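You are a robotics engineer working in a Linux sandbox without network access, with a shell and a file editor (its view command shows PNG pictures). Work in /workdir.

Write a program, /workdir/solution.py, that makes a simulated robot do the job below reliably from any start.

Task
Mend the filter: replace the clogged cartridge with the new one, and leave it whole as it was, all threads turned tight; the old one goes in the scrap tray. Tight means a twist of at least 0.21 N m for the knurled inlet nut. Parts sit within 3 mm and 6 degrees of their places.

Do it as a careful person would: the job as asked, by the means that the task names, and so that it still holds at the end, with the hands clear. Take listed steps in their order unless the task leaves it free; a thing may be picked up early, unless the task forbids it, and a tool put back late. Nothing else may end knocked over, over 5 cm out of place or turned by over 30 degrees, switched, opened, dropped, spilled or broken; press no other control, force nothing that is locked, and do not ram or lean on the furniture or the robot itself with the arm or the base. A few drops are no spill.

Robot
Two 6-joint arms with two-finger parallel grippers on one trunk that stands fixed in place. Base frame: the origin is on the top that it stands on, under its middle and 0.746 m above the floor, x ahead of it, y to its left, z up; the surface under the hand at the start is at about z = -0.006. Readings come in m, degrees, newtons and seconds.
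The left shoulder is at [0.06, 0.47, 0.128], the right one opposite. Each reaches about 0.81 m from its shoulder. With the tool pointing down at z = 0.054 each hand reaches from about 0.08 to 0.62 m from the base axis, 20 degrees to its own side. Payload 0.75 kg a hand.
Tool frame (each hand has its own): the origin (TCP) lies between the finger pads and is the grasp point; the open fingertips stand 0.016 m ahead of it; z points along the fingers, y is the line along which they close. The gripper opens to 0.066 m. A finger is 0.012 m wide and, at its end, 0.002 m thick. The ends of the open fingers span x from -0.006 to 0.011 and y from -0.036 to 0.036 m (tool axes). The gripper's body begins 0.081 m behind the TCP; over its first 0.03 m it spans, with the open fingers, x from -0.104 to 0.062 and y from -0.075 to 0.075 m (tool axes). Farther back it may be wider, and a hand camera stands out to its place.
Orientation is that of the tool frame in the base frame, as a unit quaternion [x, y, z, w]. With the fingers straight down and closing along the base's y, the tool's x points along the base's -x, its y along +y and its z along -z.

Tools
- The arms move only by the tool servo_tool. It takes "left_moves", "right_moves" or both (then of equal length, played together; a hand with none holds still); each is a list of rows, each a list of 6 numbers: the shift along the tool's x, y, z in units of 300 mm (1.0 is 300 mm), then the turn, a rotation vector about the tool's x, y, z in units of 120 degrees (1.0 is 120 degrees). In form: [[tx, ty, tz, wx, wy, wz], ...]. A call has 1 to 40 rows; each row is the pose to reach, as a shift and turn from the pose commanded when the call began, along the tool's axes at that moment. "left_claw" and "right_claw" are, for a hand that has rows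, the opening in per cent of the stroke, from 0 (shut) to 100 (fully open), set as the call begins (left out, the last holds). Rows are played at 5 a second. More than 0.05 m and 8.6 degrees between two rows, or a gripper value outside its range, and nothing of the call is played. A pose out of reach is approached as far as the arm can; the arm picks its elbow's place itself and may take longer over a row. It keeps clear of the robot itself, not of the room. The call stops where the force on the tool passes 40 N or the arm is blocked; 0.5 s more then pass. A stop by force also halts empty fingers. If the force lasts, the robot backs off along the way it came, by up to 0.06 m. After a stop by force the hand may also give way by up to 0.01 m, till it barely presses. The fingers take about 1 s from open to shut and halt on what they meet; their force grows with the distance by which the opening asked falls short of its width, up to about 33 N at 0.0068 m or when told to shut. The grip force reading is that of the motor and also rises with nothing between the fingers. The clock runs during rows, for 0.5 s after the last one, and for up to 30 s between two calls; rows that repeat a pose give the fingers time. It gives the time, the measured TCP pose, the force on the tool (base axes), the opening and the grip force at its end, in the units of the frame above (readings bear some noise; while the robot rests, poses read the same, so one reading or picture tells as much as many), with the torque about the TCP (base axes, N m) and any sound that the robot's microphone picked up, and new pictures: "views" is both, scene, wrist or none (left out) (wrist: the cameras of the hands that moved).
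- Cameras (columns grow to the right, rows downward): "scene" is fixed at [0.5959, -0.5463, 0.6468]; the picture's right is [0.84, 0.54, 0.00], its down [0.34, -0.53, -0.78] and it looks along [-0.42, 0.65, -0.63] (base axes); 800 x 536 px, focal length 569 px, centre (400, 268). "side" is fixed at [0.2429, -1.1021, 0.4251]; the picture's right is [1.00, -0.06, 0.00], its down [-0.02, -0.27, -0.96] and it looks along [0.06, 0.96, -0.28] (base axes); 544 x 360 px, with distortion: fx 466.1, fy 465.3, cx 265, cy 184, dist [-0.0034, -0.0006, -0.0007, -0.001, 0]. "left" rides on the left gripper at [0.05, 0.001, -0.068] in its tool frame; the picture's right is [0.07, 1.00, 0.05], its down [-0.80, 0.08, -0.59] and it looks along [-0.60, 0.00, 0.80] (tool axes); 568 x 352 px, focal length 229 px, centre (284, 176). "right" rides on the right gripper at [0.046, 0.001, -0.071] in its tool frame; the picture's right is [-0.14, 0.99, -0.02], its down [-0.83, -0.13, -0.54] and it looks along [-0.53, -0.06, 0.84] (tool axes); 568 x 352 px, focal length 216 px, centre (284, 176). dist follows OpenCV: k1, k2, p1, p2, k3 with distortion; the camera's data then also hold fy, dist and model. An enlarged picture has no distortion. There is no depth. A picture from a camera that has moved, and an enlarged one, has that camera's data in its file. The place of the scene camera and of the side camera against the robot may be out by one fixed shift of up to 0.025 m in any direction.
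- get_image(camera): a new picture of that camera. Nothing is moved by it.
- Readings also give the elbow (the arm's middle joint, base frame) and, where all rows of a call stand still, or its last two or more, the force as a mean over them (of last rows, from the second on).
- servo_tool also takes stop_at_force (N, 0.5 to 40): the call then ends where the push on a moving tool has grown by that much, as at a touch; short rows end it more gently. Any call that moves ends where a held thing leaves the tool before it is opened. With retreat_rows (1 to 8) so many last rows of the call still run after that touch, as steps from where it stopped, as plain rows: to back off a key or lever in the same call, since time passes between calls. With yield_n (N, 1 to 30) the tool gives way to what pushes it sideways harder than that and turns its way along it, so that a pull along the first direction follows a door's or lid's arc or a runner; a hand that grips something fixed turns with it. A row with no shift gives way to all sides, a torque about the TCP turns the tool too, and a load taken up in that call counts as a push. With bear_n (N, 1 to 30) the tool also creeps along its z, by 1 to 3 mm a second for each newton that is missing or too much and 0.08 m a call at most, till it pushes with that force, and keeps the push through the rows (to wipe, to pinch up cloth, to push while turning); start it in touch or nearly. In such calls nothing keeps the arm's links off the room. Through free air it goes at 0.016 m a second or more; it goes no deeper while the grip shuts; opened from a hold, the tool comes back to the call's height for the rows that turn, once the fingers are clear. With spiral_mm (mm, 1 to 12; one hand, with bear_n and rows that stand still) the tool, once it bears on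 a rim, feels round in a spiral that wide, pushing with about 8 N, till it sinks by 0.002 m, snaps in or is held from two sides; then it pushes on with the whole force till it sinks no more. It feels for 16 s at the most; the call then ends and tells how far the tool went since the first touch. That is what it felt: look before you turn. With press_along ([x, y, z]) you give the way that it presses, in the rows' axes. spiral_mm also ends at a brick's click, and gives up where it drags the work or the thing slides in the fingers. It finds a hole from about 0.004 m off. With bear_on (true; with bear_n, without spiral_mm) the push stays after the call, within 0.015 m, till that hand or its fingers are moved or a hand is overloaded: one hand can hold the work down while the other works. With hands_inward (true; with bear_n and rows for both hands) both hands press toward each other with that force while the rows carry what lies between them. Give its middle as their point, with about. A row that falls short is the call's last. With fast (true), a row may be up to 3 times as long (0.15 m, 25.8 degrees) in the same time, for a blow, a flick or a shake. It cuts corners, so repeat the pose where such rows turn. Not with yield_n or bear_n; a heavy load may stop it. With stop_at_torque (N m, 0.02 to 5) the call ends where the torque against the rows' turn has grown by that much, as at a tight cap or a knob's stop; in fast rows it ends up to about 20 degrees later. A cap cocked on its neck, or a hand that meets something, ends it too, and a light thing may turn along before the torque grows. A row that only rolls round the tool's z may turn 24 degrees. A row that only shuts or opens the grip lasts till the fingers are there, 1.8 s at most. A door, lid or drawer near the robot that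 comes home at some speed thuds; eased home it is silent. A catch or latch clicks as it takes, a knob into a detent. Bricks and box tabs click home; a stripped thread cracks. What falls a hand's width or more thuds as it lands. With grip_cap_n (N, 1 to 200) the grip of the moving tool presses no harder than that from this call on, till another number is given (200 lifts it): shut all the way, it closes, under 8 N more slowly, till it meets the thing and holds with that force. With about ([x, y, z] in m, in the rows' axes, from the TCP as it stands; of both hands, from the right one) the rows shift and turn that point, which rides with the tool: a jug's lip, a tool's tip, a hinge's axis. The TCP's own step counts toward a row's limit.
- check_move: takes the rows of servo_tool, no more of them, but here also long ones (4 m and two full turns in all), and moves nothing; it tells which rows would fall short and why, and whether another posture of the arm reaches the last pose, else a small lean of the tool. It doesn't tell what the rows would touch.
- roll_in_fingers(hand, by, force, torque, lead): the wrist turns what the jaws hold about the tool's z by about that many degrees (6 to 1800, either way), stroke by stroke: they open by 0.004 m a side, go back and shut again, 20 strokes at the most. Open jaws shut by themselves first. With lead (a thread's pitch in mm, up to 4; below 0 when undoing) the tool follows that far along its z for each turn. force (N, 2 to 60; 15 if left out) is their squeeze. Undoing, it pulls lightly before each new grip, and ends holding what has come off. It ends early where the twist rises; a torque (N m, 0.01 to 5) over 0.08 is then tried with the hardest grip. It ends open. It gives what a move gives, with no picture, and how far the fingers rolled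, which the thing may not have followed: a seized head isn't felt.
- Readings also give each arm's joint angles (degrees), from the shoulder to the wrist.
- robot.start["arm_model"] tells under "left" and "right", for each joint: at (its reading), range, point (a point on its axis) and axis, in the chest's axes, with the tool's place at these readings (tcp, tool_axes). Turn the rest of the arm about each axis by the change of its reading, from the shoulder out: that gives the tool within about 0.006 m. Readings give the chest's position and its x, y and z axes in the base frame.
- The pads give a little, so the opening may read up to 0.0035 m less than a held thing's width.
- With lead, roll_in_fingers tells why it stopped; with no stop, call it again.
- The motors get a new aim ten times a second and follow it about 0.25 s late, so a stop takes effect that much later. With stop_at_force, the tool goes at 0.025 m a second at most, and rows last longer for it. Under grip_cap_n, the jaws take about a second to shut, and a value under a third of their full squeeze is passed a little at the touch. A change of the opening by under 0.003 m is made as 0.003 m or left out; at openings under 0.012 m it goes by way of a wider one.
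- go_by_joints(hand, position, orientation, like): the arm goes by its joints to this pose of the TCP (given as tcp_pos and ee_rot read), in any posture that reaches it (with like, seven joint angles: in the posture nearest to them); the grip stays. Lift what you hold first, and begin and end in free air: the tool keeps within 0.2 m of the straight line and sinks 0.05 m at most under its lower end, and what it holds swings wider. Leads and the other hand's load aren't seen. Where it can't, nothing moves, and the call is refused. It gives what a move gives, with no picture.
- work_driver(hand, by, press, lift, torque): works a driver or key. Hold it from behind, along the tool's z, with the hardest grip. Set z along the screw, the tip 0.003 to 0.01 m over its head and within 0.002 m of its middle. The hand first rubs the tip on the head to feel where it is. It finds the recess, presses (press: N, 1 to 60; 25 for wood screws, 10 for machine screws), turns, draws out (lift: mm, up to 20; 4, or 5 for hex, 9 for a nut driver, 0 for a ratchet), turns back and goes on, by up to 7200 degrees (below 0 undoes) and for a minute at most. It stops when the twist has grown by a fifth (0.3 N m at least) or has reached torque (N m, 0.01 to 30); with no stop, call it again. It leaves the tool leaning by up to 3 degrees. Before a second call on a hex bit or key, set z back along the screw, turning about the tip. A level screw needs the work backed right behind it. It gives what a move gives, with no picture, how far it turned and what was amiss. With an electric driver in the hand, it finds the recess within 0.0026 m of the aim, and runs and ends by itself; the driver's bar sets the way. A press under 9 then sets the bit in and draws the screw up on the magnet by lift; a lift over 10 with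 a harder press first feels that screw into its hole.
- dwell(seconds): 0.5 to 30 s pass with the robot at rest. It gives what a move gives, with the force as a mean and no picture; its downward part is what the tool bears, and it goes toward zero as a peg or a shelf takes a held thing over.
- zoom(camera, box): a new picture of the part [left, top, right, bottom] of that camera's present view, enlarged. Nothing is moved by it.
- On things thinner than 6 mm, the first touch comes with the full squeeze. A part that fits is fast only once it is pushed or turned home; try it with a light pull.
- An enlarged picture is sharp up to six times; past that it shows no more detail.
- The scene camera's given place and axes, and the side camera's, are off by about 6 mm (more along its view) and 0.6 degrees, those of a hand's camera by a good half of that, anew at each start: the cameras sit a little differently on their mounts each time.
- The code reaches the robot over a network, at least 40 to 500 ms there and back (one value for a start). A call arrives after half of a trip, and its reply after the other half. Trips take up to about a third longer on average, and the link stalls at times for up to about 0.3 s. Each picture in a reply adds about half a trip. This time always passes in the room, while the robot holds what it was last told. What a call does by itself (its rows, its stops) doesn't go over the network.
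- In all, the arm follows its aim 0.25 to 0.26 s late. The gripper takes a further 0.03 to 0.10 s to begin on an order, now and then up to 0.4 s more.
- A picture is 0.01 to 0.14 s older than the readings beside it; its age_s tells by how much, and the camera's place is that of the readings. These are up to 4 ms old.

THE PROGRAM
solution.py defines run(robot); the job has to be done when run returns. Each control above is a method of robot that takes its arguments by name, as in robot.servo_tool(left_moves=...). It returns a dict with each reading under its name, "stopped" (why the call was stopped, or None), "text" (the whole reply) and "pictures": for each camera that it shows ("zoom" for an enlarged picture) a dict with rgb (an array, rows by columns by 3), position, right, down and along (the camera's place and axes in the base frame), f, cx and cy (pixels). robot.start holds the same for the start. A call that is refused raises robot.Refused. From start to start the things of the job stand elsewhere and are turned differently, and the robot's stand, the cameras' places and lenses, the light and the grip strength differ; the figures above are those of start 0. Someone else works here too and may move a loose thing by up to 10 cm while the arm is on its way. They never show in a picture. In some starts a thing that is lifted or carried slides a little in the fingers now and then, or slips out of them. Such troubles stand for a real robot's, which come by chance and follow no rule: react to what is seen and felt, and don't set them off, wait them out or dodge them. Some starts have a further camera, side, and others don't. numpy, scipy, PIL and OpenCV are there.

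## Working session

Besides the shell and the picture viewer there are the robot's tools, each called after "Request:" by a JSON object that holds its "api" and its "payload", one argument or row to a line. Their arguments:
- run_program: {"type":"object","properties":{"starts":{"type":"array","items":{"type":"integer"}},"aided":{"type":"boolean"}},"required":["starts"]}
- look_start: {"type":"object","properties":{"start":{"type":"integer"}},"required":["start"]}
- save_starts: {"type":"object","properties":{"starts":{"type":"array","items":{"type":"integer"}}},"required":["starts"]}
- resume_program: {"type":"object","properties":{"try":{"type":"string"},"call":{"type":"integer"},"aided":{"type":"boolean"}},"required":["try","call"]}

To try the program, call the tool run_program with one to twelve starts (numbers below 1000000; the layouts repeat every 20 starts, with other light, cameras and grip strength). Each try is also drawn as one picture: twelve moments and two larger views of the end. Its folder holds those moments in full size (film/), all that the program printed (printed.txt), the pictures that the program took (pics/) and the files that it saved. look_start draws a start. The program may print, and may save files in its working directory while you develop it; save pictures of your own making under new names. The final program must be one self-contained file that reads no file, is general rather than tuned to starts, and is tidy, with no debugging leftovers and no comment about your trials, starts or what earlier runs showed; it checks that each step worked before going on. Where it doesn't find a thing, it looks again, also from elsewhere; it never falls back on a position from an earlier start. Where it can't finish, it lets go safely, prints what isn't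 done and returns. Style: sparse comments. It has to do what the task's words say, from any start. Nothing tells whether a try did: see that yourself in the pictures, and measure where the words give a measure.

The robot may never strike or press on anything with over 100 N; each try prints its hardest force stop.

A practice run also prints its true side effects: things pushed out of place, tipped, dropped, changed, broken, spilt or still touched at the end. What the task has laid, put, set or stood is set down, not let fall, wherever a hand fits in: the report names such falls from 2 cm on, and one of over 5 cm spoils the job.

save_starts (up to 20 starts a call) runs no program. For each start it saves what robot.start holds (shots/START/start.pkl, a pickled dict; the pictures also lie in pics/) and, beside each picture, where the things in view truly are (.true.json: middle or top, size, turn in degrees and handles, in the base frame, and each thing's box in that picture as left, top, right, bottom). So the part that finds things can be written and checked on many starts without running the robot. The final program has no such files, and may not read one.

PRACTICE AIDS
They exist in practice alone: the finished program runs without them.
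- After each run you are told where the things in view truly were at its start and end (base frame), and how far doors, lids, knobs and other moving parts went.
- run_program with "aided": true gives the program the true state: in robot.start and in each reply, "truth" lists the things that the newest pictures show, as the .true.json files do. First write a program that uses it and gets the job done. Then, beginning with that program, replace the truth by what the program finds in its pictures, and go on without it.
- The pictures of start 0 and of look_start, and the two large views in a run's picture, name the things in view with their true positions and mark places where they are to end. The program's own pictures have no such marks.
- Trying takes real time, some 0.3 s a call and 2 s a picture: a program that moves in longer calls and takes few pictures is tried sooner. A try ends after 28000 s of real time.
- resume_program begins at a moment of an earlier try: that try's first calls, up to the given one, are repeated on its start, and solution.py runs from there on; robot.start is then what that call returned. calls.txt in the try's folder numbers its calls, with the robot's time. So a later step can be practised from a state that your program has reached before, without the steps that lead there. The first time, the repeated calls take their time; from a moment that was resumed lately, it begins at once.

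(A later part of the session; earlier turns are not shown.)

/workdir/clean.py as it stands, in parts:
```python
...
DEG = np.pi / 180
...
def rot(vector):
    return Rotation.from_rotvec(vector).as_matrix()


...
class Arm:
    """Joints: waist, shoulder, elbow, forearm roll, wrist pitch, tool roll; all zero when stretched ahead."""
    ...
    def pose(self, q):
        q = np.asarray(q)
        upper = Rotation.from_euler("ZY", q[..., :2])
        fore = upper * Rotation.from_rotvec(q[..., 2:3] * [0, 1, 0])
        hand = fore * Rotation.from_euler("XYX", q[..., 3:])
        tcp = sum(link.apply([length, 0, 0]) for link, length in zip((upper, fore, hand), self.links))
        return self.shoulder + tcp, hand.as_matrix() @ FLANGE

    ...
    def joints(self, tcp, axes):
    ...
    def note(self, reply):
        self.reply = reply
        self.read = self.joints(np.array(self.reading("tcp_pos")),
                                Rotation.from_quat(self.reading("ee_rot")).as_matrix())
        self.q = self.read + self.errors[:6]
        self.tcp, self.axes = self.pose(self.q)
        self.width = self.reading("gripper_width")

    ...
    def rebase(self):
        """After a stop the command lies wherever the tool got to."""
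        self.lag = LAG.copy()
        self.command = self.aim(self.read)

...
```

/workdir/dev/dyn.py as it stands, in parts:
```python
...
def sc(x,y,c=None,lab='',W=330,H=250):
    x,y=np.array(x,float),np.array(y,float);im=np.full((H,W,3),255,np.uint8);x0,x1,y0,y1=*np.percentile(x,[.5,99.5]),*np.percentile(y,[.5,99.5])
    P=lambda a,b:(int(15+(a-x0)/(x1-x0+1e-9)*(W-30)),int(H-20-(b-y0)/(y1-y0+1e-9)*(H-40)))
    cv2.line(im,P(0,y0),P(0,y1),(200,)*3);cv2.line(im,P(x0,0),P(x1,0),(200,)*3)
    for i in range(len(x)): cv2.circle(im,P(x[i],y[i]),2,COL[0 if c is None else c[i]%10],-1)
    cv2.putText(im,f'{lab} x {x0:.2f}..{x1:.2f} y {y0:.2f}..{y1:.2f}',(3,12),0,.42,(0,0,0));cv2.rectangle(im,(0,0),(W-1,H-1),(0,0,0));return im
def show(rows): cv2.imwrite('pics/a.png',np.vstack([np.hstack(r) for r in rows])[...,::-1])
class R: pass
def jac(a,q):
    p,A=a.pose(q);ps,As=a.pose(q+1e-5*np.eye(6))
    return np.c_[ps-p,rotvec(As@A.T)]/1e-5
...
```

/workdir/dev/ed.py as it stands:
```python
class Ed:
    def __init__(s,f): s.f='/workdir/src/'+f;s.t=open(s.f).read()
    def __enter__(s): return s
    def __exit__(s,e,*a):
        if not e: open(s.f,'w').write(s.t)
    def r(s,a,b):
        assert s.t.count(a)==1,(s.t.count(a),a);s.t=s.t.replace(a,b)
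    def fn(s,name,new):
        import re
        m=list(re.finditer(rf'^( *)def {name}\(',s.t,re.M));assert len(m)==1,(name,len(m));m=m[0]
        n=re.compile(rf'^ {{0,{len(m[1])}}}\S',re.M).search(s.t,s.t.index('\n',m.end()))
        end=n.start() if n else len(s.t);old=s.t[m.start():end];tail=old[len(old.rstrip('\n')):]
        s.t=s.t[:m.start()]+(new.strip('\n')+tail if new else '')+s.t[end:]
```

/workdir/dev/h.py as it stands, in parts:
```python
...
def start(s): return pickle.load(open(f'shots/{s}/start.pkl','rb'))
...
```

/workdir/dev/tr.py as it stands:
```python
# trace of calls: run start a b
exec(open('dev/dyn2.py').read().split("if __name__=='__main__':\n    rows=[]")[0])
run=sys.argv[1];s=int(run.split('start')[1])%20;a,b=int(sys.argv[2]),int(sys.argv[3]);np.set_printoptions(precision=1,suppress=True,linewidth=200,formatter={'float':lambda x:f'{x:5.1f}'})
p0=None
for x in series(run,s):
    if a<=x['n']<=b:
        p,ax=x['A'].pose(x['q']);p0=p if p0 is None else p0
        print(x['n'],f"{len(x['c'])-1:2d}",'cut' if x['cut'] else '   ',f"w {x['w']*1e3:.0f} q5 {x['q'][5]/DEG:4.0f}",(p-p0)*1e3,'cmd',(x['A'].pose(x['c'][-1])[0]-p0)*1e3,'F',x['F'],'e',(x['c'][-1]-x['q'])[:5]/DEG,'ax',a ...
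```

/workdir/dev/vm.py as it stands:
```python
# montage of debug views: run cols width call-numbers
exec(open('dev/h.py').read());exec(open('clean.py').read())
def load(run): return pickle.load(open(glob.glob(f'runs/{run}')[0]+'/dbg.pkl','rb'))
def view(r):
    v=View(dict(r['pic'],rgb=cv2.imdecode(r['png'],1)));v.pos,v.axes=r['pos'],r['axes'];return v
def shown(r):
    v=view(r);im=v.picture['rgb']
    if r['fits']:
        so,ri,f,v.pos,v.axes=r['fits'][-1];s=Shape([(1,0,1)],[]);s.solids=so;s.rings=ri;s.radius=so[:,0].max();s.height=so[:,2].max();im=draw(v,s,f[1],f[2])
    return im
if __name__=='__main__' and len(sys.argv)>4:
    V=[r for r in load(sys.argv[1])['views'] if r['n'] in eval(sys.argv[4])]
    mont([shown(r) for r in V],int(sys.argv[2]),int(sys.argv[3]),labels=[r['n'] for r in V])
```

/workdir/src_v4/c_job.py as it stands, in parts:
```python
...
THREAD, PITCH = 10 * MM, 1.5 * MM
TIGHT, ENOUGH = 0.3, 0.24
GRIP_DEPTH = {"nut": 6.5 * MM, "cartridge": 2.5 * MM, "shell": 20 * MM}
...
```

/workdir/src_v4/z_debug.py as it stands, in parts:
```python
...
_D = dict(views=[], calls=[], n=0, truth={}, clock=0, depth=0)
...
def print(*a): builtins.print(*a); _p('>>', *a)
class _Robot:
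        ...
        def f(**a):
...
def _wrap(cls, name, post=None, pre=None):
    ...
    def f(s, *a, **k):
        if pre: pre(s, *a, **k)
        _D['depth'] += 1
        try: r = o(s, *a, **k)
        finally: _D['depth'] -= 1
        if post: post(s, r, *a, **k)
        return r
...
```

```bash
cd /workdir; cat dev/dyn.py | head -30; sed -i "s/split('start')\[1\])%20;a,b/split('start')[1]);a,b/" dev/tr.py;  python3 dev/tr.py 021_start56 198 210; echo; python3 dev/tr.py 021_start55 436 472; for r in runs/02[01]_*; do echo -n "$r "; grep ' settle' $r/log.txt | sed 's/.*settle \[\(.*\)\] rot.*calls \(.*\)/\1 \2/' | awk '{e=sqrt($1*$1+$2*$2); s+=e; if(e>m)m=e; c+=$4; n++} END{printf "n %d mean %.2f max %.2f calls %.1f", n,s/n,m,c/n}'; grep 'feel False' $r/log.txt | sed 's/.*left \[\(.*\)\] F.*/\1/' | awk '{e=sqrt($1*$1+$2*$2); s+=e; if(e>m)m=e; n++} END{printf " | feel mean %.2f max %.2f\n", s/n,m}'; done
```

```text
exec(open('dev/vm.py').read())
COL=[(200,0,0),(0,140,0),(0,0,220),(200,140,0),(160,0,160),(0,160,160),(0,0,0),(255,100,100),(100,100,255),(120,120,120)]
def sc(x,y,c=None,lab='',W=330,H=250):
    x,y=np.array(x,float),np.array(y,float);im=np.full((H,W,3),255,np.uint8);x0,x1,y0,y1=*np.percentile(x,[.5,99.5]),*np.percentile(y,[.5,99.5])
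    P=lambda a,b:(int(15+(a-x0)/(x1-x0+1e-9)*(W-30)),int(H-20-(b-y0)/(y1-y0+1e-9)*(H-40)))
    cv2.line(im,P(0,y0),P(0,y1),(200,)*3);cv2.line(im,P(x0,0),P(x1,0),(200,)*3)
    for i in range(len(x)): cv2.circle(im,P(x[i],y[i]),2,COL[0 if c is None else c[i]%10],-1)
    cv2.putText(im,f'{lab} x {x0:.2f}..{x1:.2f} y {y0:.2f}..{y1:.2f}',(3,12),0,.42,(0,0,0));cv2.rectangle(im,(0,0),(W-1,H-1),(0,0,0));return im
def show(rows): cv2.imwrite('pics/a.png',np.vstack([np.hstack(r) for r in rows])[...,::-1])
class R: pass
def jac(a,q):
    p,A=a.pose(q);ps,As=a.pose(q+1e-5*np.eye(6))
    return np.c_[ps-p,rotvec(As@A.T)]/1e-5
def series(run,s):
    r=R();r.start=start(s);arms={k:Arm(r,k) for k in('left','right')};out=[];seg={'left':0,'right':0}
    for n,sd,a,rep in load(run)['calls']:
        A=arms[sd];row=np.array(a[sd+'_moves'][-1]);p,F=A.command;before=A.read
        A.note(rep);cut=bool(rep['stopped']) or 'out of reach' in rep['text']
        if cut: A.command=A.pose(A.read);seg[sd]+=1
        else: A.command=(p+F@row[:3]*.3,F@rot(row[3:]*120*DEG))
        tau=jac(A,A.read)@np.r_[rep[sd+'_contact_force'],rep[sd+'_ft_torque']]
        out.append(dict(n=n,sd=sd,seg=seg[sd],cut=cut,q=A.read,dq=A.read-before,e=A.joints(*A.command)-A.read,tau=tau,a=a,rep=rep))
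    return out
if __name__=='__main__':
    rows=[]
    for i,s in enumerate((11,12,7)):
        S=[x for x in series(f'015_start{s}',s) if x['sd']=='left' and x['seg']<6]
        rows.append([sc([x['e'][j]/DEG for x in S],[x['tau'][j] for x in S],[x['seg'] for x in S],f'j{j}') for j in (0,1,2,4)])
    show(rows)
198  4     w 60 q5   -9 [  0.0   0.0   0.0] cmd [  2.1 -11.1  43.8] F [ -0.1  -0.5  -3.1] e [ -0.1  -1.6  -4.9   0.5   1.9] ax [  1.4  -6.6]
200 23     w 60 q5   77 [209.0 148.4  -0.2] cmd [212.3 139.5  18.3] F [  0.4  -1.0   2.5] e [ -0.1  -0.5  -2.7  -0.3   0.8] ax [ -0.9   2.2]
202  2     w 60 q5   77 [207.6 145.2 -18.1] cmd [208.8 136.2   1.2] F [ -0.6   1.3   2.3] e [ -0.2  -1.0  -1.9  -0.5   0.5] ax [ -0.8   1.9]
203  2     w 60 q5   77 [206.4 146.7 -21.2] cmd [210.5 137.8  10.5] F [  4.7  -7.9  -1.2] e [ -0.0  -2.6  -1.5  -0.4   0.1] ax [ -1.3   2.1]
204  3     w 60 q5   77 [206.6 148.4 -29.4] cmd [211.2 137.7   2.6] F [  4.9  -9.4  -1.1] e [ -0.1  -2.3  -2.1  -0.4   0.4] ax [ -1.0   1.7]
205  3     w 60 q5   77 [205.7 148.0 -35.6] cmd [208.6 137.7 -17.6] F [  1.0  -0.6   2.4] e [ -0.2  -0.5  -2.6  -0.3   1.0] ax [ -0.8   1.3]
206  3     w 60 q5   77 [211.2 142.8 -35.0] cmd [216.3 130.3 -13.9] F [ -3.9   7.4   0.1] e [ -0.2  -0.4  -3.3  -0.2   1.0] ax [  0.5   0.3]
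207  2     w 60 q5   77 [215.6 139.3 -31.9] cmd [220.4 126.3  -4.9] F [ -0.5   0.8  -1.3] e [ -0.2  -1.3  -2.8  -0.3   0.5] ax [  1.6  -0.2]
208  2     w 60 q5   78 [219.7 137.4 -24.0] cmd [223.8 124.3  13.6] F [  0.1  -1.2  -4.6] e [ -0.2  -2.6  -2.4  -0.4   0.2] ax [  2.4  -0.2]
209 16     w 60 q5   78 [240.7 111.5 -17.2] cmd [244.6 102.5   7.3] F [ -6.0   9.7  -1.3] e [  0.1  -0.6  -3.4  -0.7   1.3] ax [  3.3  -1.0]
210  3     w 60 q5   78 [242.0 110.1  15.5] cmd [245.1 101.9  59.6] F [  0.5  -0.7  -4.3] e [ -0.1  -2.3  -3.8  -0.4   1.5] ax [  3.6  -1.6]

437 22     w 30 q5  -42 [  0.0   0.0   0.0] cmd [  4.6   1.4  22.1] F [ -7.0 -12.1  -5.1] e [ -0.3  -0.1  -4.1  -0.2   1.2] ax [  0.5  -0.4]
439  2     w 30 q5  -44 [  0.3   2.5 -10.8] cmd [  1.9   4.4  11.2] F [ -6.4 -11.1  -4.9] e [  0.1  -0.7  -3.0  -0.4   0.9] ax [ -0.3  -0.9]
440  2     w 30 q5  -43 [  0.4   2.8  -9.7] cmd [  3.0   4.5  12.9] F [ -6.9 -10.7  -3.2] e [  0.2  -1.0  -2.5  -0.9   0.4] ax [ -0.2  -0.8]
441  2     w 30 q5  -43 [  3.4   7.3   2.7] cmd [  4.5   8.0  42.7] F [  1.2   1.9  -2.9] e [  0.1  -3.2  -1.6  -0.5  -0.5] ax [  1.6   1.4]
442  2     w 30 q5  -43 [ -0.8   2.2 -11.7] cmd [ -0.3   3.1  -2.4] F [  0.7   0.6   8.7] e [  0.0   0.3  -2.5  -0.1   1.2] ax [ -0.2  -1.3]
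443  2     w 30 q5  -43 [  0.5   3.8 -10.3] cmd [  4.1   4.9  23.0] F [  3.1   4.5   0.0] e [ -0.2  -1.8  -3.0  -0.2   0.6] ax [  0.1  -0.4]
444  2     w 30 q5  -44 [  5.2   8.3 -11.7] cmd [  7.3  10.4  13.0] F [  3.6   6.0   2.3] e [  0.0  -0.6  -3.7  -0.2   1.2] ax [  0.9   0.9]
445  2     w 30 q5  -43 [  1.3   5.7  -1.6] cmd [  2.0   5.5  36.2] F [  0.1  -0.9  -3.4] e [  0.0  -2.6  -2.5  -0.3   0.6] ax [  1.0   0.5]
446  3     w 30 q5  -43 [ -0.8   3.9  -5.9] cmd [  1.5   3.4  22.2] F [  4.5   7.0   0.6] e [ -0.2  -1.7  -2.3  -0.1   0.7] ax [  0.3  -0.2]
447  4     w 30 q5  -43 [ -1.4   3.6 -12.9] cmd [  1.9   4.0  15.0] F [  3.7   7.8   1.4] e [ -0.2  -2.1  -1.5  -0.3  -0.0] ax [ -0.0  -0.4]
448  4     w 30 q5  -43 [ -1.6   3.3 -13.1] cmd [  2.9   4.1   7.7] F [  5.3  10.0   9.4] e [ -0.2  -1.1  -2.0  -0.5   0.3] ax [  0.4   0.3]
449  2     w 30 q5  -43 [ -3.1   0.1 -12.7] cmd [ -0.2   1.8  18.0] F [ -3.2  -5.0  -3.8] e [ -0.0  -2.0  -2.3  -0.4   0.3] ax [ -0.2  -0.6]
451  4     w 30 q5  -43 [ -3.2   0.4  -1.3] cmd [ -0.2   1.3  20.0] F [ -6.9 -12.0  -4.8] e [ -0.1  -0.0  -4.2  -0.3   1.7] ax [ -0.2  -0.6]
453  7     w 30 q5  -13 [ -0.3   2.9  -2.4] cmd [  3.3   3.1  19.5] F [ -3.7  -6.4  -0.6] e [ -0.2  -1.4  -1.5  -0.4  -0.0] ax [  0.1  -0.3]
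455  2     w 30 q5  -14 [ -0.9  -0.1  -6.7] cmd [  2.5  -1.1  28.0] F [  8.6  14.6   2.2] e [ -0.2  -2.4  -2.2  -0.4   0.5] ax [ -0.0  -0.9]
456  2     w 30 q5  -13 [  0.4   0.9  -7.2] cmd [  3.2   0.7  28.2] F [  5.3   9.2   1.1] e [ -0.1  -2.4  -2.3  -0.4   0.5] ax [  0.1  -0.1]
457  2     w 30 q5  -14 [  1.6   0.4  -7.2] cmd [  2.4   1.8  27.6] F [  1.4   2.7  -1.8] e [  0.1  -2.6  -1.8  -0.4   0.0] ax [  0.4  -0.1]
458  2     w 30 q5  -13 [  0.6   2.0  -9.8] cmd [  1.5   3.0  25.9] F [  8.6  15.4   3.3] e [  0.0  -2.9  -1.5  -0.2  -0.1] ax [  0.5  -0.1]
459  3     w 30 q5  -13 [  0.4   1.4 -13.2] cmd [  3.5   2.1  18.0] F [  7.4  14.6   5.8] e [ -0.2  -2.0  -2.2  -0.2   0.5] ax [  0.8   0.6]
460  5     w 30 q5  -13 [  1.6   3.2 -14.8] cmd [  4.5   4.0 -15.3] F [  1.1   1.7  19.2] e [ -0.1   1.1  -1.9  -0.4   0.9] ax [  1.2   1.8]
461  2     w 30 q5  -13 [  1.6   3.2 -14.7] cmd [  5.4   5.7  -4.5] F [ -7.4 -12.1   6.4] e [ -0.1  -0.5  -0.9  -0.3  -0.6] ax [  1.1   1.6]
463  7     w 30 q5   86 [  1.0   4.2 -15.9] cmd [  5.4   5.7  -5.0] F [ -2.5  -3.6   7.6] e [ -0.2  -0.5  -1.1  -0.2  -0.2] ax [  1.2   1.7]
464  2     w 48 q5   87 [  1.3   4.3 -24.8] cmd [  5.4   5.7  -5.0] F [ -4.8  -5.9  -0.8] e [ -0.1  -1.4  -1.2  -0.4  -0.2] ax [  0.6   1.0]
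465  9     w 49 q5  -92 [ -7.6   8.3 -25.8] cmd [  5.4   5.7  -5.0] F [  1.6   7.6   9.6] e [ -1.0  -0.9  -2.3  -0.8   0.4] ax [  0.3   1.2]
466  2     w 48 q5  -93 [  3.9   5.3 -11.3] cmd [  6.7   7.5  11.0] F [ -7.7 -12.0  -4.2] e [  0.2  -0.2  -3.9  -0.9   1.4] ax [  0.4   1.0]
467  2     w 48 q5  -92 [  0.0   0.1 -12.5] cmd [  0.9   0.3  22.2] F [  8.6  14.3   2.1] e [  0.1  -2.2  -2.7  -0.5   1.1] ax [  0.3  -0.8]
468  2     w 48 q5  -93 [  3.3   7.5 -12.1] cmd [  6.4  11.7  10.0] F [ -5.0 -11.8  -2.6] e [  0.0  -0.2  -3.8  -0.2   0.8] ax [  1.1   0.9]
469  2     w 48 q5  -93 [  0.0   2.8 -13.1] cmd [  1.2   2.1  21.8] F [  7.4  12.3   1.9] e [ -0.0  -2.0  -3.1  -0.4   1.5] ax [  0.2  -0.2]
470  2     w 30 q5  -93 [  1.1   4.8 -13.1] cmd [  1.2   2.1  21.8] F [ -2.0  -3.8 -12.1] e [ -0.0  -2.1  -2.9  -0.3   2.1] ax [  0.6   0.3]
471 12     w 30 q5   86 [  2.0   4.0 -13.2] cmd [  1.2   2.1  21.1] F [ 12.7  20.5   1.2] e [  0.1  -2.1  -2.7  -0.4   1.9] ax [  0.4   0.4]
472  2     w 48 q5   87 [ -0.3   0.4 -11.4] cmd [  1.2   2.1  21.1] F [ -2.2  -4.4  -2.7] e [  0.1  -2.3  -2.0  -0.4   0.2] ax [ -0.2  -0.7]
runs/020_start40 n 15 mean 0.50 max 0.89 calls 3.3 | feel mean 0.68 max 1.50
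runs/020_start41 n 13 mean 0.48 max 0.72 calls 2.6 | feel mean 1.04 max 2.21
runs/020_start42 n 16 mean 0.54 max 1.90 calls 2.9 | feel mean 1.08 max 1.84
runs/020_start43 n 16 mean 0.49 max 0.86 calls 2.9 | feel mean 0.61 max 1.12
runs/020_start44 n 13 mean 0.48 max 0.72 calls 3.4 | feel mean 0.97 max 2.45
runs/020_start45 n 13 mean 0.48 max 0.85 calls 3.8 | feel mean 0.87 max 1.41
runs/020_start46 n 11 mean 0.52 max 1.50 calls 3.5 | feel mean 1.00 max 1.84
runs/020_start47 n 16 mean 0.54 max 0.82 calls 2.6 | feel mean 0.96 max 1.87
runs/020_start48 n 15 mean 0.47 max 0.80 calls 2.9 | feel mean 1.22 max 2.12
runs/020_start49 n 14 mean 0.54 max 1.48 calls 4.0 | feel mean 0.95 max 1.78
runs/020_start50 n 14 mean 0.56 max 1.40 calls 4.0 | feel mean 0.92 max 2.35
runs/020_start51 n 13 mean 0.58 max 1.21 calls 3.8 | feel mean 1.11 max 1.93
runs/021_start46 n 16 mean 0.45 max 1.32 calls 3.7 | feel mean 1.81 max 4.96
runs/021_start52 n 14 mean 0.54 max 0.92 calls 3.3 | feel mean 1.11 max 2.01
runs/021_start53 n 15 mean 0.37 max 0.81 calls 2.4 | feel mean 0.75 max 1.17
runs/021_start54 n 14 mean 0.69 max 2.19 calls 3.9 | feel mean 0.74 max 1.48
runs/021_start55 n 17 mean 0.63 max 2.78 calls 4.0 | feel mean 1.11 max 1.73
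runs/021_start56 n 14 mean 0.44 max 0.71 calls 2.4 | feel mean 0.65 max 1.14
runs/021_start57 n 13 mean 0.34 max 0.58 calls 4.2 | feel mean 1.41 max 2.32
runs/021_start58 n 14 mean 0.56 max 1.64 calls 3.2 | feel mean 1.14 max 2.40
runs/021_start59 n 14 mean 0.55 max 0.81 calls 3.2 | feel mean 1.03 max 1.60
runs/021_start60 n 14 mean 0.37 max 0.72 calls 3.0 | feel mean 0.96 max 1.86
runs/021_start61 n 13 mean 0.53 max 0.78 calls 3.1 | feel mean 1.22 max 2.12
runs/021_start62 n 14 mean 0.56 max 1.39 calls 2.8 | feel mean 1.26 max 1.77
```

```bash
cd /workdir; python3 - <<'E'
import sys; sys.path.insert(0,'dev')
from ed import Ed
with Ed('z_debug.py') as e:
    e.r("    t0 = time.process_time()\n","    t0 = time.process_time(); _D['start'] = {k: v for k, v in robot.start.items() if k != 'pictures'}\n")
    e.r("('views', 'calls', 'bare')","('views', 'calls', 'bare', 'start', 'follows')")
    e.r("_run = run\n","_wrap(Arm, 'follow', lambda a, r, path, free=True, **k: _D.setdefault('follows', []).append(dict(n=_D['n'], side=a.side, free=free, cut=r, goal=path[-1] - a.errors[:6], read=a.read, rising=a.rising.copy(), command=a.command, held=str(a.held))))\n_run = run\n")
E
sh build.sh
```

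```text
(no output)
```

Request:
{"api": "run_program", "payload": {
  "starts": [63,64,65,66,67,68,69,70,71,72,73,74]
}}

```text
start 63: the program ran to its end; ended at 936 s after 495 calls; force stops 0; side effects: none; picture: runs/024_start63/film.png
truly, at the start (base frame, m): new cartridge middle [0.197, -0.007, 0.005], turned -16.0 degrees; filter shell middle [0.134, -0.115, 0.074], turned 79.0 degrees; knurled inlet nut middle [0.134, -0.115, 0.127], turned 79.0 degrees; scrap top [0.144, 0.191, -0.003], turned 70.0 degrees; scrap tray middle [0.144, 0.191, 0.004], turned 70.0 degrees
truly, at the end (base frame, m): new cartridge middle [0.134, -0.115, 0.074], turned -19.0 degrees; filter shell middle [0.134, -0.115, 0.074], turned 79.0 degrees; knurled inlet nut middle [0.134, -0.115, 0.127], turned 42.0 degrees; clogged cartridge middle [0.142, 0.187, 0.009], turned 38.0 degrees; scrap top [0.144, 0.191, -0.003], turned 70.0 degrees; scrap tray middle [0.144, 0.191, 0.004], turned 70.0 degrees
The filter is mended; the nut took 0.32 N m.

start 64: the program ran to its end; ended at 995 s after 487 calls; force stops 0; side effects: none; picture: runs/024_start64/film.png
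truly, at the start (base frame, m): new cartridge middle [0.356, -0.061, 0.004], turned 28.0 degrees; filter shell middle [0.268, 0.108, 0.073], turned -87.0 degrees; knurled inlet nut middle [0.268, 0.108, 0.127], turned -115.0 degrees; scrap top [0.216, -0.042, -0.003], turned 156.0 degrees; scrap tray middle [0.216, -0.042, 0.003], turned 156.0 degrees; leaflet middle [0.588, 0.027, 0.125], turned -86.0 degrees
truly, at the end (base frame, m): new cartridge middle [0.268, 0.107, 0.073], turned 17.0 degrees; carbon cartridge middle [0.268, 0.107, 0.096], turned -47.0 degrees; filter shell middle [0.268, 0.107, 0.073], turned -66.0 degrees; knurled inlet nut middle [0.268, 0.108, 0.126], turned -174.0 degrees; clogged cartridge middle [0.219, -0.047, 0.008], turned -96.0 degrees; scrap top [0.216, -0.042, -0.003], turned 156.0 degrees
the nut slipped out of the fingers
the nut slipped out of the fingers
The filter is mended; the nut took 0.33 N m.

start 65: the program ran to its end; ended at 855 s after 418 calls; force stops 0; side effects: none; picture: runs/024_start65/film.png
truly, at the start (base frame, m): new cartridge middle [0.34, 0.252, 0.012], turned 150.0 degrees; filter shell middle [0.281, 0.135, 0.084], turned -94.0 degrees; knurled inlet nut middle [0.281, 0.135, 0.141], turned -31.0 degrees; scrap top [0.26, -0.021, 0.004], turned -160.0 degrees
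truly, at the end (base frame, m): new cartridge middle [0.281, 0.134, 0.084], turned 170.0 degrees; carbon cartridge middle [0.281, 0.135, 0.108], turned -64.0 degrees; filter shell middle [0.281, 0.135, 0.084], turned -86.0 degrees; knurled inlet nut middle [0.281, 0.135, 0.139], turned -10.0 degrees; clogged cartridge middle [0.262, -0.023, 0.016], turned -105.0 degrees; scrap top [0.26, -0.021, 0.004], turned -160.0 degrees
The filter is mended; the nut took 0.32 N m.

start 66: the program ran to its end; ended at 847 s after 449 calls; force stops 0; side effects: none; picture: runs/024_start66/film.png
truly, at the start (base frame, m): new cartridge middle [0.262, 0.133, 0.003], turned -5.0 degrees; filter shell middle [0.139, 0.086, 0.073], turned -83.0 degrees; knurled inlet nut middle [0.139, 0.086, 0.128], turned -95.0 degrees; scrap top [0.204, -0.135, -0.005], turned -28.0 degrees; leaflet middle [0.455, 0.186, 0.116], turned -82.0 degrees; scrap tray middle [0.204, -0.135, 0.002], turned -28.0 degrees
truly, at the end (base frame, m): new cartridge middle [0.139, 0.087, 0.073], turned -65.0 degrees; filter shell middle [0.139, 0.087, 0.073], turned -63.0 degrees; knurled inlet nut middle [0.139, 0.086, 0.127], turned -175.0 degrees; clogged cartridge middle [0.209, -0.134, 0.007], turned 67.0 degrees; scrap top [0.204, -0.135, -0.005], turned -28.0 degrees; leaflet middle [0.455, 0.186, 0.116], turned -82.0 degrees; scrap tray middle [0.204, -0.135, 0.002], turned -28.0 degrees
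The filter is mended; the nut took 0.33 N m.

start 67: the program ran to its end; ended at 927 s after 474 calls; force stops 0; side effects: none; picture: runs/024_start67/film.png
truly, at the start (base frame, m): new cartridge middle [0.234, 0.029, 0.007], turned 160.0 degrees; filter shell middle [0.277, 0.137, 0.08], turned -84.0 degrees; knurled inlet nut middle [0.277, 0.137, 0.136], turned -161.0 degrees; scrap top [0.358, -0.105, -0.001], turned -174.0 degrees; scrap tray middle [0.358, -0.105, 0.006], turned -174.0 degrees; leaflet middle [0.616, 0.074, 0.134], turned -82.0 degrees
truly, at the end (base frame, m): new cartridge middle [0.277, 0.136, 0.08], turned -170.0 degrees; filter shell middle [0.277, 0.136, 0.08], turned -84.0 degrees; knurled inlet nut middle [0.277, 0.137, 0.135], turned -106.0 degrees; clogged cartridge middle [0.362, -0.105, 0.011], turned -135.0 degrees; scrap top [0.358, -0.105, -0.001], turned -174.0 degrees; scrap tray middle [0.358, -0.105, 0.006], turned -174.0 degrees
The filter is mended; the nut took 0.30 N m.

start 68: the program ran to its end; ended at 1038 s after 481 calls; force stops 0; side effects: none; picture: runs/024_start68/film.png
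truly, at the start (base frame, m): new cartridge middle [0.284, 0.153, 0.009], turned -74.0 degrees; filter shell middle [0.266, 0.068, 0.079], turned -84.0 degrees; knurled inlet nut middle [0.266, 0.068, 0.136], turned 103.0 degrees; scrap top [0.359, -0.21, -0.001], turned -87.0 degrees; scrap tray middle [0.359, -0.21, 0.006], turned -87.0 degrees; leaflet middle [0.537, -0.031, 0.138], turned -76.0 degrees
truly, at the end (base frame, m): new cartridge middle [0.266, 0.068, 0.079], turned 146.0 degrees; filter shell middle [0.266, 0.067, 0.079], turned -113.0 degrees; knurled inlet nut middle [0.266, 0.068, 0.134], turned -151.0 degrees; clogged cartridge middle [0.362, -0.206, 0.011], turned -144.0 degrees; scrap top [0.359, -0.21, -0.001], turned -87.0 degrees; scrap tray middle [0.359, -0.21, 0.006], turned -87.0 degrees
The filter is mended; the nut took 0.31 N m.

start 69: the program ran to its end; ended at 1118 s after 539 calls; force stops 0; side effects: none; picture: runs/024_start69/film.png
truly, at the start (base frame, m): new cartridge middle [0.278, 0.036, 0.002], turned -61.0 degrees; filter shell middle [0.229, 0.122, 0.074], turned -84.0 degrees; knurled inlet nut middle [0.229, 0.122, 0.13], turned 118.0 degrees; scrap top [0.307, -0.149, -0.006], turned -82.0 degrees; scrap tray middle [0.307, -0.149, 0.001], turned -82.0 degrees; leaflet middle [0.565, 0.199, 0.133], turned -83.0 degrees
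truly, at the end (base frame, m): new cartridge middle [0.229, 0.122, 0.074], turned -61.0 degrees; filter shell middle [0.229, 0.122, 0.074], turned -103.0 degrees; knurled inlet nut middle [0.229, 0.122, 0.129], turned -17.0 degrees; clogged cartridge middle [0.311, -0.145, 0.006], turned -33.0 degrees; scrap top [0.307, -0.149, -0.006], turned -82.0 degrees; scrap tray middle [0.307, -0.149, 0.001], turned -82.0 degrees; leaflet middle [0.565, 0.199, 0.133], turned -83.0 degrees
the right camera did not make out the cartridge
The filter is mended; the nut took 0.38 N m.

start 70: the program ran to its end; ended at 767 s after 459 calls; force stops 0; side effects: none; picture: runs/024_start70/film.png
truly, at the start (base frame, m): new cartridge middle [0.338, 0.084, 0.005], turned -134.0 degrees; filter shell middle [0.224, 0.122, 0.075], turned -80.0 degrees; knurled inlet nut middle [0.224, 0.122, 0.129], turned -80.0 degrees; scrap top [0.35, -0.14, -0.002], turned -96.0 degrees; scrap tray middle [0.35, -0.14, 0.004], turned -96.0 degrees; leaflet middle [0.544, 0.068, 0.119], turned -91.0 degrees
truly, at the end (base frame, m): new cartridge middle [0.224, 0.121, 0.075], turned -141.0 degrees; filter shell middle [0.224, 0.121, 0.075], turned -109.0 degrees; knurled inlet nut middle [0.224, 0.122, 0.129], turned -53.0 degrees; clogged cartridge middle [0.351, -0.138, 0.009], turned -110.0 degrees; scrap top [0.35, -0.14, -0.002], turned -96.0 degrees; scrap tray middle [0.35, -0.14, 0.004], turned -96.0 degrees
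The filter is mended; the nut took 0.35 N m.

start 71: the program ran to its end; ended at 852 s after 413 calls; force stops 0; side effects: none; picture: runs/024_start71/film.png
truly, at the start (base frame, m): new cartridge middle [0.165, 0.026, 0.002], turned 131.0 degrees; filter shell middle [0.301, 0.073, 0.07], turned -80.0 degrees; knurled inlet nut middle [0.301, 0.073, 0.122], turned -80.0 degrees; scrap top [0.255, -0.107, -0.006], turned 23.0 degrees; scrap tray middle [0.255, -0.107, 0.001], turned 23.0 degrees; leaflet middle [0.508, 0.224, 0.117], turned -71.0 degrees
truly, at the end (base frame, m): mineral cartridge middle [0.301, 0.073, 0.048], turned -80.0 degrees; new cartridge middle [0.301, 0.073, 0.07], turned 171.0 degrees; filter shell middle [0.301, 0.073, 0.07], turned -128.0 degrees; knurled inlet nut middle [0.301, 0.073, 0.122], turned -97.0 degrees; clogged cartridge middle [0.258, -0.107, 0.005], turned -85.0 degrees; scrap top [0.257, -0.108, -0.006], turned 23.0 degrees; leaflet middle [0.508, 0.224, 0.117], turned -71.0 degrees; scrap tray middle [0.257, -0.108, 0.001], turned 23.0 degrees
The filter is mended; the nut took 0.34 N m.

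start 72: the program ran to its end; ended at 831 s after 487 calls; force stops 0; side effects: none; picture: runs/024_start72/film.png
truly, at the start (base frame, m): new cartridge middle [0.08, -0.072, 0.004], turned -124.0 degrees; filter shell middle [0.269, -0.002, 0.073], turned -95.0 degrees; knurled inlet nut middle [0.269, -0.002, 0.127], turned 104.0 degrees; scrap top [0.317, -0.288, -0.004], turned -86.0 degrees; scrap tray middle [0.317, -0.288, 0.003], turned -86.0 degrees; leaflet middle [0.539, 0.005, 0.133], turned -107.0 degrees
truly, at the end (base frame, m): new cartridge middle [0.269, -0.002, 0.073], turned -126.0 degrees; filter shell middle [0.269, -0.002, 0.073], turned -135.0 degrees; knurled inlet nut middle [0.269, -0.002, 0.126], turned -40.0 degrees; clogged cartridge middle [0.322, -0.284, 0.007], turned 158.0 degrees; scrap top [0.317, -0.288, -0.004], turned -86.0 degrees; scrap tray middle [0.317, -0.288, 0.003], turned -86.0 degrees
The filter is mended; the nut took 0.37 N m.

start 73: the program ran to its end; ended at 1097 s after 489 calls; force stops 0; side effects: none; picture: runs/024_start73/film.png
truly, at the start (base frame, m): new cartridge middle [0.325, 0.113, 0.006], turned -28.0 degrees; filter shell middle [0.237, 0.172, 0.078], turned -76.0 degrees; knurled inlet nut middle [0.237, 0.172, 0.132], turned -76.0 degrees; scrap top [0.383, -0.106, -0.002], turned -75.0 degrees; leaflet middle [0.502, 0.212, 0.117], turned -91.0 degrees; scrap tray middle [0.383, -0.106, 0.005], turned -75.0 degrees
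truly, at the end (base frame, m): new cartridge middle [0.237, 0.171, 0.078], turned -47.0 degrees; filter shell middle [0.236, 0.171, 0.078], turned -115.0 degrees; knurled inlet nut middle [0.237, 0.172, 0.132], turned -69.0 degrees; clogged cartridge middle [0.382, -0.103, 0.01], turned -108.0 degrees; scrap top [0.383, -0.106, -0.002], turned -75.0 degrees; leaflet middle [0.502, 0.212, 0.117], turned -91.0 degrees; scrap tray middle [0.383, -0.106, 0.005], turned -75.0 degrees
The filter is mended; the nut took 0.36 N m.

start 74: the program ran to its end; ended at 942 s after 467 calls; force stops 0; side effects: none; picture: runs/024_start74/film.png
truly, at the start (base frame, m): new cartridge middle [0.211, -0.107, 0.01], turned 78.0 degrees; filter shell middle [0.217, 0.094, 0.078], turned -99.0 degrees; knurled inlet nut middle [0.217, 0.094, 0.132], turned -62.0 degrees; scrap top [0.228, -0.233, 0.002], turned -111.0 degrees; leaflet middle [0.48, 0.014, 0.133], turned -112.0 degrees; scrap tray middle [0.228, -0.233, 0.009], turned -111.0 degrees
truly, at the end (base frame, m): new cartridge middle [0.217, 0.093, 0.078], turned 89.0 degrees; filter shell middle [0.217, 0.094, 0.078], turned -99.0 degrees; knurled inlet nut middle [0.217, 0.094, 0.131], turned -90.0 degrees; clogged cartridge middle [0.226, -0.232, 0.014], turned -80.0 degrees; scrap top [0.228, -0.233, 0.002], turned -111.0 degrees; scrap tray middle [0.228, -0.233, 0.009], turned -111.0 degrees
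The filter is mended; the nut took 0.32 N m.
```

```bash
cd /workdir; for r in 021_start52 024_start72 021_start54 024_start74 021_start46 024_start66 020_start42 021_start62 021_start55; do echo == $r; awk '/SCREW_ON/{p=1} p' runs/$r/log.txt | grep ' roll ' | sed 's/.*roll \([-0-9]*\) \([A-Za-z]\)[a-z]* \[.* \([0-9.]*\) *\] q \([-0-9.]*\) F.*Tz \([-0-9.]*\).*/\1\2:\4:\5/' | tr '\n' ' '; echo; done
```

```text
== 021_start52
95F:89.1:0.05 179F:89.4:0.06 180F:89.5:0.02 180F:90.1:0.02 180F:89.4:0.04 179F:89.1:0.05 179F:89.7:0.08 180F:89.6:0.06 179F:89.9:0.06 180F:89.7:0.03 179F:89.7:0.05 180F:89.5:0.04 180T:-70.3:-0.05 1F:-70.3:0.14 1F:-70.1:0.21 1F:-69.7:0.23 1F:-68.9:0.27 1F:-67.8:0.36 
== 024_start72
95F:89.5:0.05 179F:89.5:0.03 179F:89.4:0.03 180F:89.1:0.05 179F:89.3:0.03 180F:89.2:0.02 179F:89.2:0.01 180F:89.3:0.05 179F:89.7:0.0 179F:89.5:0.03 180F:89.7:0.04 179T:51.9:-0.02 1F:51.9:0.06 1F:51.9:0.23 1F:52.1:0.32 1F:53.0:0.4 
== 021_start54
88F:89.9:0.02 180F:89.2:0.05 180F:89.5:0.04 180F:89.8:0.03 180F:89.5:0.02 180F:89.9:0.0 180F:89.5:0.01 180F:89.4:0.04 180F:89.6:0.03 180F:89.6:0.05 180F:89.5:0.04 180T:-52.4:0.03 1F:-52.4:0.1 1F:-52.2:0.17 1F:-51.8:0.27 1F:-50.9:0.31 1F:-50.0:0.38 
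== 024_start74
88F:89.4:0.05 179F:89.1:0.03 180F:89.2:0.07 179F:89.8:0.04 179F:89.5:0.04 180F:89.3:0.0 179F:89.1:0.09 179F:89.4:-0.01 180F:90.0:0.03 180F:89.3:0.06 180F:89.6:0.06 180T:-44.2:0.0 1F:-44.2:0.06 1F:-44.2:0.22 1F:-43.5:0.31 1F:-42.9:0.36 
== 021_start46
29F:29.6:0.02 179F:29.7:0.05 180F:29.3:0.05 179F:29.8:0.01 180F:29.5:0.1 180F:29.4:0.03 179F:29.4:0.04 180F:29.6:0.05 180F:29.5:0.05 179F:29.4:0.06 180F:29.7:0.03 180T:-71.5:-0.05 1F:-71.6:0.08 1F:-71.6:0.23 1F:-71.4:0.33 1F:-70.6:0.41 
== 024_start66
29F:29.2:0.06 180F:29.5:0.12 179F:29.8:0.06 180F:29.4:0.06 180F:29.6:0.06 180F:29.6:0.03 180F:29.0:0.09 180F:29.3:0.04 180F:29.0:0.09 180F:29.7:0.04 180F:29.6:0.06 180T:-69.2:0.01 1F:-69.3:0.06 1F:-69.3:0.17 1F:-68.7:0.31 1F:-68.0:0.39 
== 020_start42
87F:89.5:0.05 180F:89.7:0.03 181F:89.8:0.06 179F:90.0:0.03 180F:89.6:0.06 180F:89.8:0.02 180F:89.4:0.02 180F:89.6:0.0 179F:89.6:0.04 179F:89.1:0.02 180F:89.9:0.02 180F:90.5:0.08 180T:-55.4:-0.03 1F:-55.4:0.04 1F:-55.3:0.22 1F:-54.6:0.2 1F:-53.7:0.24 1F:-53.1:0.3 1F:-52.2:0.37 
== 021_start62
87F:89.3:0.04 178F:89.3:0.04 179F:89.0:0.04 179F:89.7:0.04 180F:89.4:0.03 179F:88.9:0.08 179F:89.1:0.06 180F:89.8:0.04 179F:89.0:0.06 179F:88.9:0.09 179F:89.0:0.12 179F:89.2:0.06 179T:-55.8:-0.1 1F:-55.9:0.1 1F:-55.8:0.2 1F:-55.6:0.3 1F:-55.0:0.36 
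== 021_start55
100F:89.4:0.0 179F:89.4:0.07 180F:89.2:0.06 180F:89.6:0.02 180F:89.3:0.02 180F:89.5:0.04 180F:89.4:0.02 179F:89.6:0.05 180F:89.6:0.04 180F:89.7:0.04 180F:89.5:0.02 180F:89.7:0.01 180F:89.6:0.03 179T:0.4:0.02 1F:0.4:0.14 1F:0.6:0.15 1F:1.6:0.22 1F:2.5:0.28 1F:3.1:0.28 1F:3.9:0.38 
```

```bash
cd /workdir; grep ' roll ' runs/024_start67/log.txt | tail -7 | cut -c1-130; for s in 63 70 71 73; do grep ' roll ' runs/024_start$s/log.txt | head -2| cut -c1-130; done
cat > solution.py <<'E'
import numpy as np
def run(robot):
    def go(d, n=6):
        r = robot.servo_tool(left_moves=[[0,0,0,0,0,d/120]]*n)
        T=[r['left_ft_torque'][2]]+[robot.dwell(seconds=.5)['left_ft_torque'][2] for _ in range(3)]
        print(d, r['left_joint angles'][6], round(np.mean(T),3), T, r['left_gripper_width'], r.get('heard'), r['stopped'])
        return r
    go(0)
    for i in range(5): go(-1)
    for i in range(5): go(1)
    for i in range(30): go(1 if i<14 else 2)
E
```

```text
[445   819]    roll 179 False [ -0.3  -0.2 147.4] q 89.7 F [4.2, -7.3, -2.3] Tz 0.04 w 0.031 32.9
[452   853]    roll 180 False [ -1.   -0.9 146.3] q 90.0 F [-4.7, 4.6, 2.5] Tz 0.04 w 0.0307 33.3
[459   886]    roll 179 False [  0.3   0.4 145.5] q 89.0 F [6.7, -9.8, 0.4] Tz 0.09 w 0.0307 33.5
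[466   913]    roll 179 True [ -0.3  -0.6 144.5] q 35.9 F [-1.5, 0.1, -1.0] Tz -0.05 w 0.031 32.7
[467   914]    roll 1 False [ -0.3  -0.6 144.5] q 35.7 F [-0.4, 0.1, 0.0] Tz 0.03 w 0.031 33.3
[468   915]    roll 1 False [ -0.3  -0.6 144.5] q 35.7 F [-0.7, -0.3, 1.0] Tz 0.24 w 0.031 32.6
[469   916]    roll 1 False [ -0.3  -0.6 144.5] q 36.1 F [-1.8, 1.4, -0.2] Tz 0.34 w 0.031 33.6
[ 81   140]   roll -15 False [  0.7  -0.5 136.5] q 75.0 F [-0.6, 2.8, 3.3] Tz -0.09 w 0.0303 32.7
[ 82   143]   roll -165 False [ -0.8   0.1 136.8] q -90.0 F [-1.0, -1.6, 3.0] Tz -0.04 w 0.0303 33.3
[ 80   137]   roll -15 False [  0.1   0.1 141. ] q 75.7 F [-0.8, 1.2, 8.4] Tz -0.07 w 0.0299 32.9
[ 81   140]   roll -166 False [ -0.3   0.1 142. ] q -90.3 F [0.1, 0.3, 7.1] Tz -0.01 w 0.0299 32.9
[ 78   167]   roll -15 False [ -0.5  -0.4 137.4] q 75.7 F [0.6, -1.9, 5.6] Tz -0.05 w 0.0296 32.8
[ 79   170]   roll -166 False [  0.7   0.4 138. ] q -89.8 F [0.5, 1.6, 6.4] Tz -0.07 w 0.0296 33.1
[ 82   180]   roll -15 False [  1.    0.2 143.9] q 75.8 F [-1.4, 1.2, 7.6] Tz -0.08 w 0.0305 33.2
[ 83   183]   roll -166 False [ -0.1   0.  144.4] q -90.2 F [1.7, -3.9, 4.0] Tz -0.05 w 0.0305 32.4
```

Request:
{"api": "resume_program", "payload": {
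  "try": "024_start67",
  "call": 469
}}

```text
start 67: the program ran to its end; ended at 1160 s after 164 calls; force stops 0; side effects: sf nut is still touched; picture: runs/025_start67/film.png
truly, at the start (base frame, m): new cartridge middle [0.234, 0.029, 0.007], turned 160.0 degrees; filter shell middle [0.277, 0.137, 0.08], turned -84.0 degrees; knurled inlet nut middle [0.277, 0.137, 0.136], turned -161.0 degrees; scrap top [0.358, -0.105, -0.001], turned -174.0 degrees; scrap tray middle [0.358, -0.105, 0.006], turned -174.0 degrees; leaflet middle [0.616, 0.074, 0.134], turned -82.0 degrees
truly, at the end (base frame, m): new cartridge middle [0.277, 0.136, 0.08], turned -170.0 degrees; filter shell middle [0.277, 0.136, 0.08], turned -85.0 degrees; knurled inlet nut middle [0.277, 0.137, 0.135], turned -112.0 degrees; clogged cartridge middle [0.362, -0.105, 0.011], turned -135.0 degrees; scrap top [0.358, -0.105, -0.001], turned -174.0 degrees; scrap tray middle [0.358, -0.105, 0.006], turned -174.0 degrees; leaflet middle [0.616, 0.074, 0.134], turned -82.0 degrees
0 -38.5 0.205 [0.25, 0.19, 0.18, 0.2] 0.031 None None
-1 -38.7 0.05 [0.07, 0.02, 0.05, 0.06] 0.031 None None
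-1 -38.5 -0.03 [-0.05, -0.06, 0.02, -0.03] 0.0307 None None
-1 -38.2 -0.09 [-0.12, -0.07, -0.08, -0.09] 0.0307 None None
-1 -37.6 -0.202 [-0.22, -0.19, -0.2, -0.2] 0.0307 None None
-1 -36.9 -0.24 [-0.26, -0.22, -0.25, -0.23] 0.0307 None None
1 -36.6 -0.135 [-0.16, -0.12, -0.14, -0.12] 0.0307 None None
1 -36.5 0.08 [0.06, 0.07, 0.08, 0.11] 0.0307 None None
1 -36.6 0.182 [0.16, 0.19, 0.2, 0.18] 0.0307 None None
1 -36.7 0.28 [0.3, 0.3, 0.25, 0.27] 0.0307 None None
1 -37.1 0.378 [0.38, 0.38, 0.4, 0.35] 0.0307 None None
1 -38.1 0.412 [0.41, 0.43, 0.39, 0.42] 0.0307 None None
1 -38.8 0.45 [0.47, 0.46, 0.43, 0.44] 0.0307 None None
1 -39.4 0.47 [0.51, 0.5, 0.47, 0.4] 0.031 None None
1 -40.4 0.498 [0.54, 0.46, 0.52, 0.47] 0.031 None None
1 -41.1 0.512 [0.54, 0.52, 0.5, 0.49] 0.031 None None
1 -42.4 0.528 [0.57, 0.52, 0.54, 0.48] 0.031 None None
1 -43.1 0.512 [0.52, 0.55, 0.51, 0.47] 0.031 None None
1 -44.8 0.478 [0.48, 0.48, 0.47, 0.48] 0.031 None None
1 -45.8 0.455 [0.49, 0.45, 0.43, 0.45] 0.0312 None None
1 -46.4 0.51 [0.56, 0.52, 0.5, 0.46] 0.0312 None None
1 -47.2 0.53 [0.55, 0.53, 0.53, 0.51] 0.0312 None None
1 -48.4 0.515 [0.57, 0.49, 0.5, 0.5] 0.0312 None None
1 -49.3 0.523 [0.54, 0.53, 0.56, 0.46] 0.0315 None None
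1 -50.7 0.505 [0.52, 0.52, 0.49, 0.49] 0.0315 None None
2 -52.7 0.498 [0.51, 0.48, 0.48, 0.52] 0.0315 None None
2 -54.7 0.428 [0.46, 0.46, 0.4, 0.39] 0.0315 None None
2 -58.4 0.175 [0.18, 0.16, 0.18, 0.18] 0.0312 None None
2 -60.7 0.165 [0.17, 0.16, 0.16, 0.17] 0.031 None None
2 -62.8 0.198 [0.18, 0.2, 0.23, 0.18] 0.0307 None None
2 -64.2 0.28 [0.3, 0.27, 0.27, 0.28] 0.0305 None None
2 -66.1 0.295 [0.33, 0.28, 0.32, 0.25] 0.0305 None None
2 -67.6 0.322 [0.33, 0.33, 0.32, 0.31] 0.0305 None None
2 -69.6 0.342 [0.37, 0.34, 0.32, 0.34] 0.0305 None None
2 -71.3 0.387 [0.44, 0.4, 0.35, 0.36] 0.0305 None None
2 -74.1 0.28 [0.24, 0.28, 0.31, 0.29] 0.03 None None
2 -76.4 0.24 [0.27, 0.25, 0.22, 0.22] 0.0295 None None
2 -80.2 -0.08 [-0.06, -0.08, -0.09, -0.09] 0.0285 None None
2 -82.3 -0.07 [-0.05, -0.05, -0.07, -0.11] 0.028 None None
2 -83.6 -0.008 [-0.02, 0.03, -0.02, -0.02] 0.0275 None None
2 -85.3 0.04 [0.06, 0.03, 0.06, 0.01] 0.0272 None None
```

```bash
cd /workdir; sed -i 's/^TIGHT, ENOUGH = 0.3, 0.24/TIGHT, ENOUGH = 0.38, 0.26/' src/c_job.py; sh build.sh
cat > dev/lag.py <<'E'
exec(open('dev/dyn.py').read().split("def series")[0])
def series(run):
    D=load(run);r=R();r.start=D.get('start') or start(int(run.split('start')[1]));arms={k:Arm(r,k) for k in('left','right')};out=[];seg={'left':0,'right':0}
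    Fo={f['n']:f for f in D.get('follows') or []}
    for A in arms.values(): A.true=A.pose(A.read)
    for n,sd,a,rep in D['calls']:
        A=arms[sd];rows=np.array([[0.]*6]+a[sd+'_moves']);before=A.read
        step=lambda p,F:(p+rows[:,:3]@F.T*.3,F@rot(rows[:,3:]*120*DEG))
        P,FF=step(*A.command);c=A.joints(P,FF);P2,F2=step(*A.true)
        A.note(rep);cut=bool(rep['stopped']) or 'out of reach' in rep['text']
        out.append(dict(n=n,sd=sd,seg=seg[sd],cut=cut,q=A.read,q0=before,c=c,cmd=(P[-1],FF[-1]),c2=A.joints(P2,F2),f=Fo.get(n),A=A,reach=A.links[:2]@np.cos(np.cumsum(A.read[1:3])),tau=jac(A,A.read)@np.r_[rep[sd+'_contact_force'],rep[sd+'_ft_torque']]))
        if cut: A.rebase();A.true=A.pose(A.read);seg[sd]+=1
        else: A.command=(P[-1],FF[-1]);A.true=(P2[-1],F2[-1])
    return out
if __name__=='__main__':
    rows=[]
    for s in (65,67,70,72):
        S=[x for x in series(f'024_start{s}') if x['f'] and x['f']['free'] and not x['cut'] and x['seg']==0]
        sd=max(('left','right'),key=lambda k:sum(x['sd']==k for x in S));S=[x for x in S if x['sd']==sd]
        row=[]
        for j in (0,1,2,4):
            row.append(sc([x['reach'] for x in S],[(x['c'][-1]-x['q'])[j]/DEG for x in S],[x['f']['rising'][j] if abs(x['q']-x['q0'])[j]>.15*DEG else 9 for x in S],f'j{j}',H=220))
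        rows.append(row)
    show(rows)
E
python3 dev/lag.py && echo ok
```

```text
ok
```

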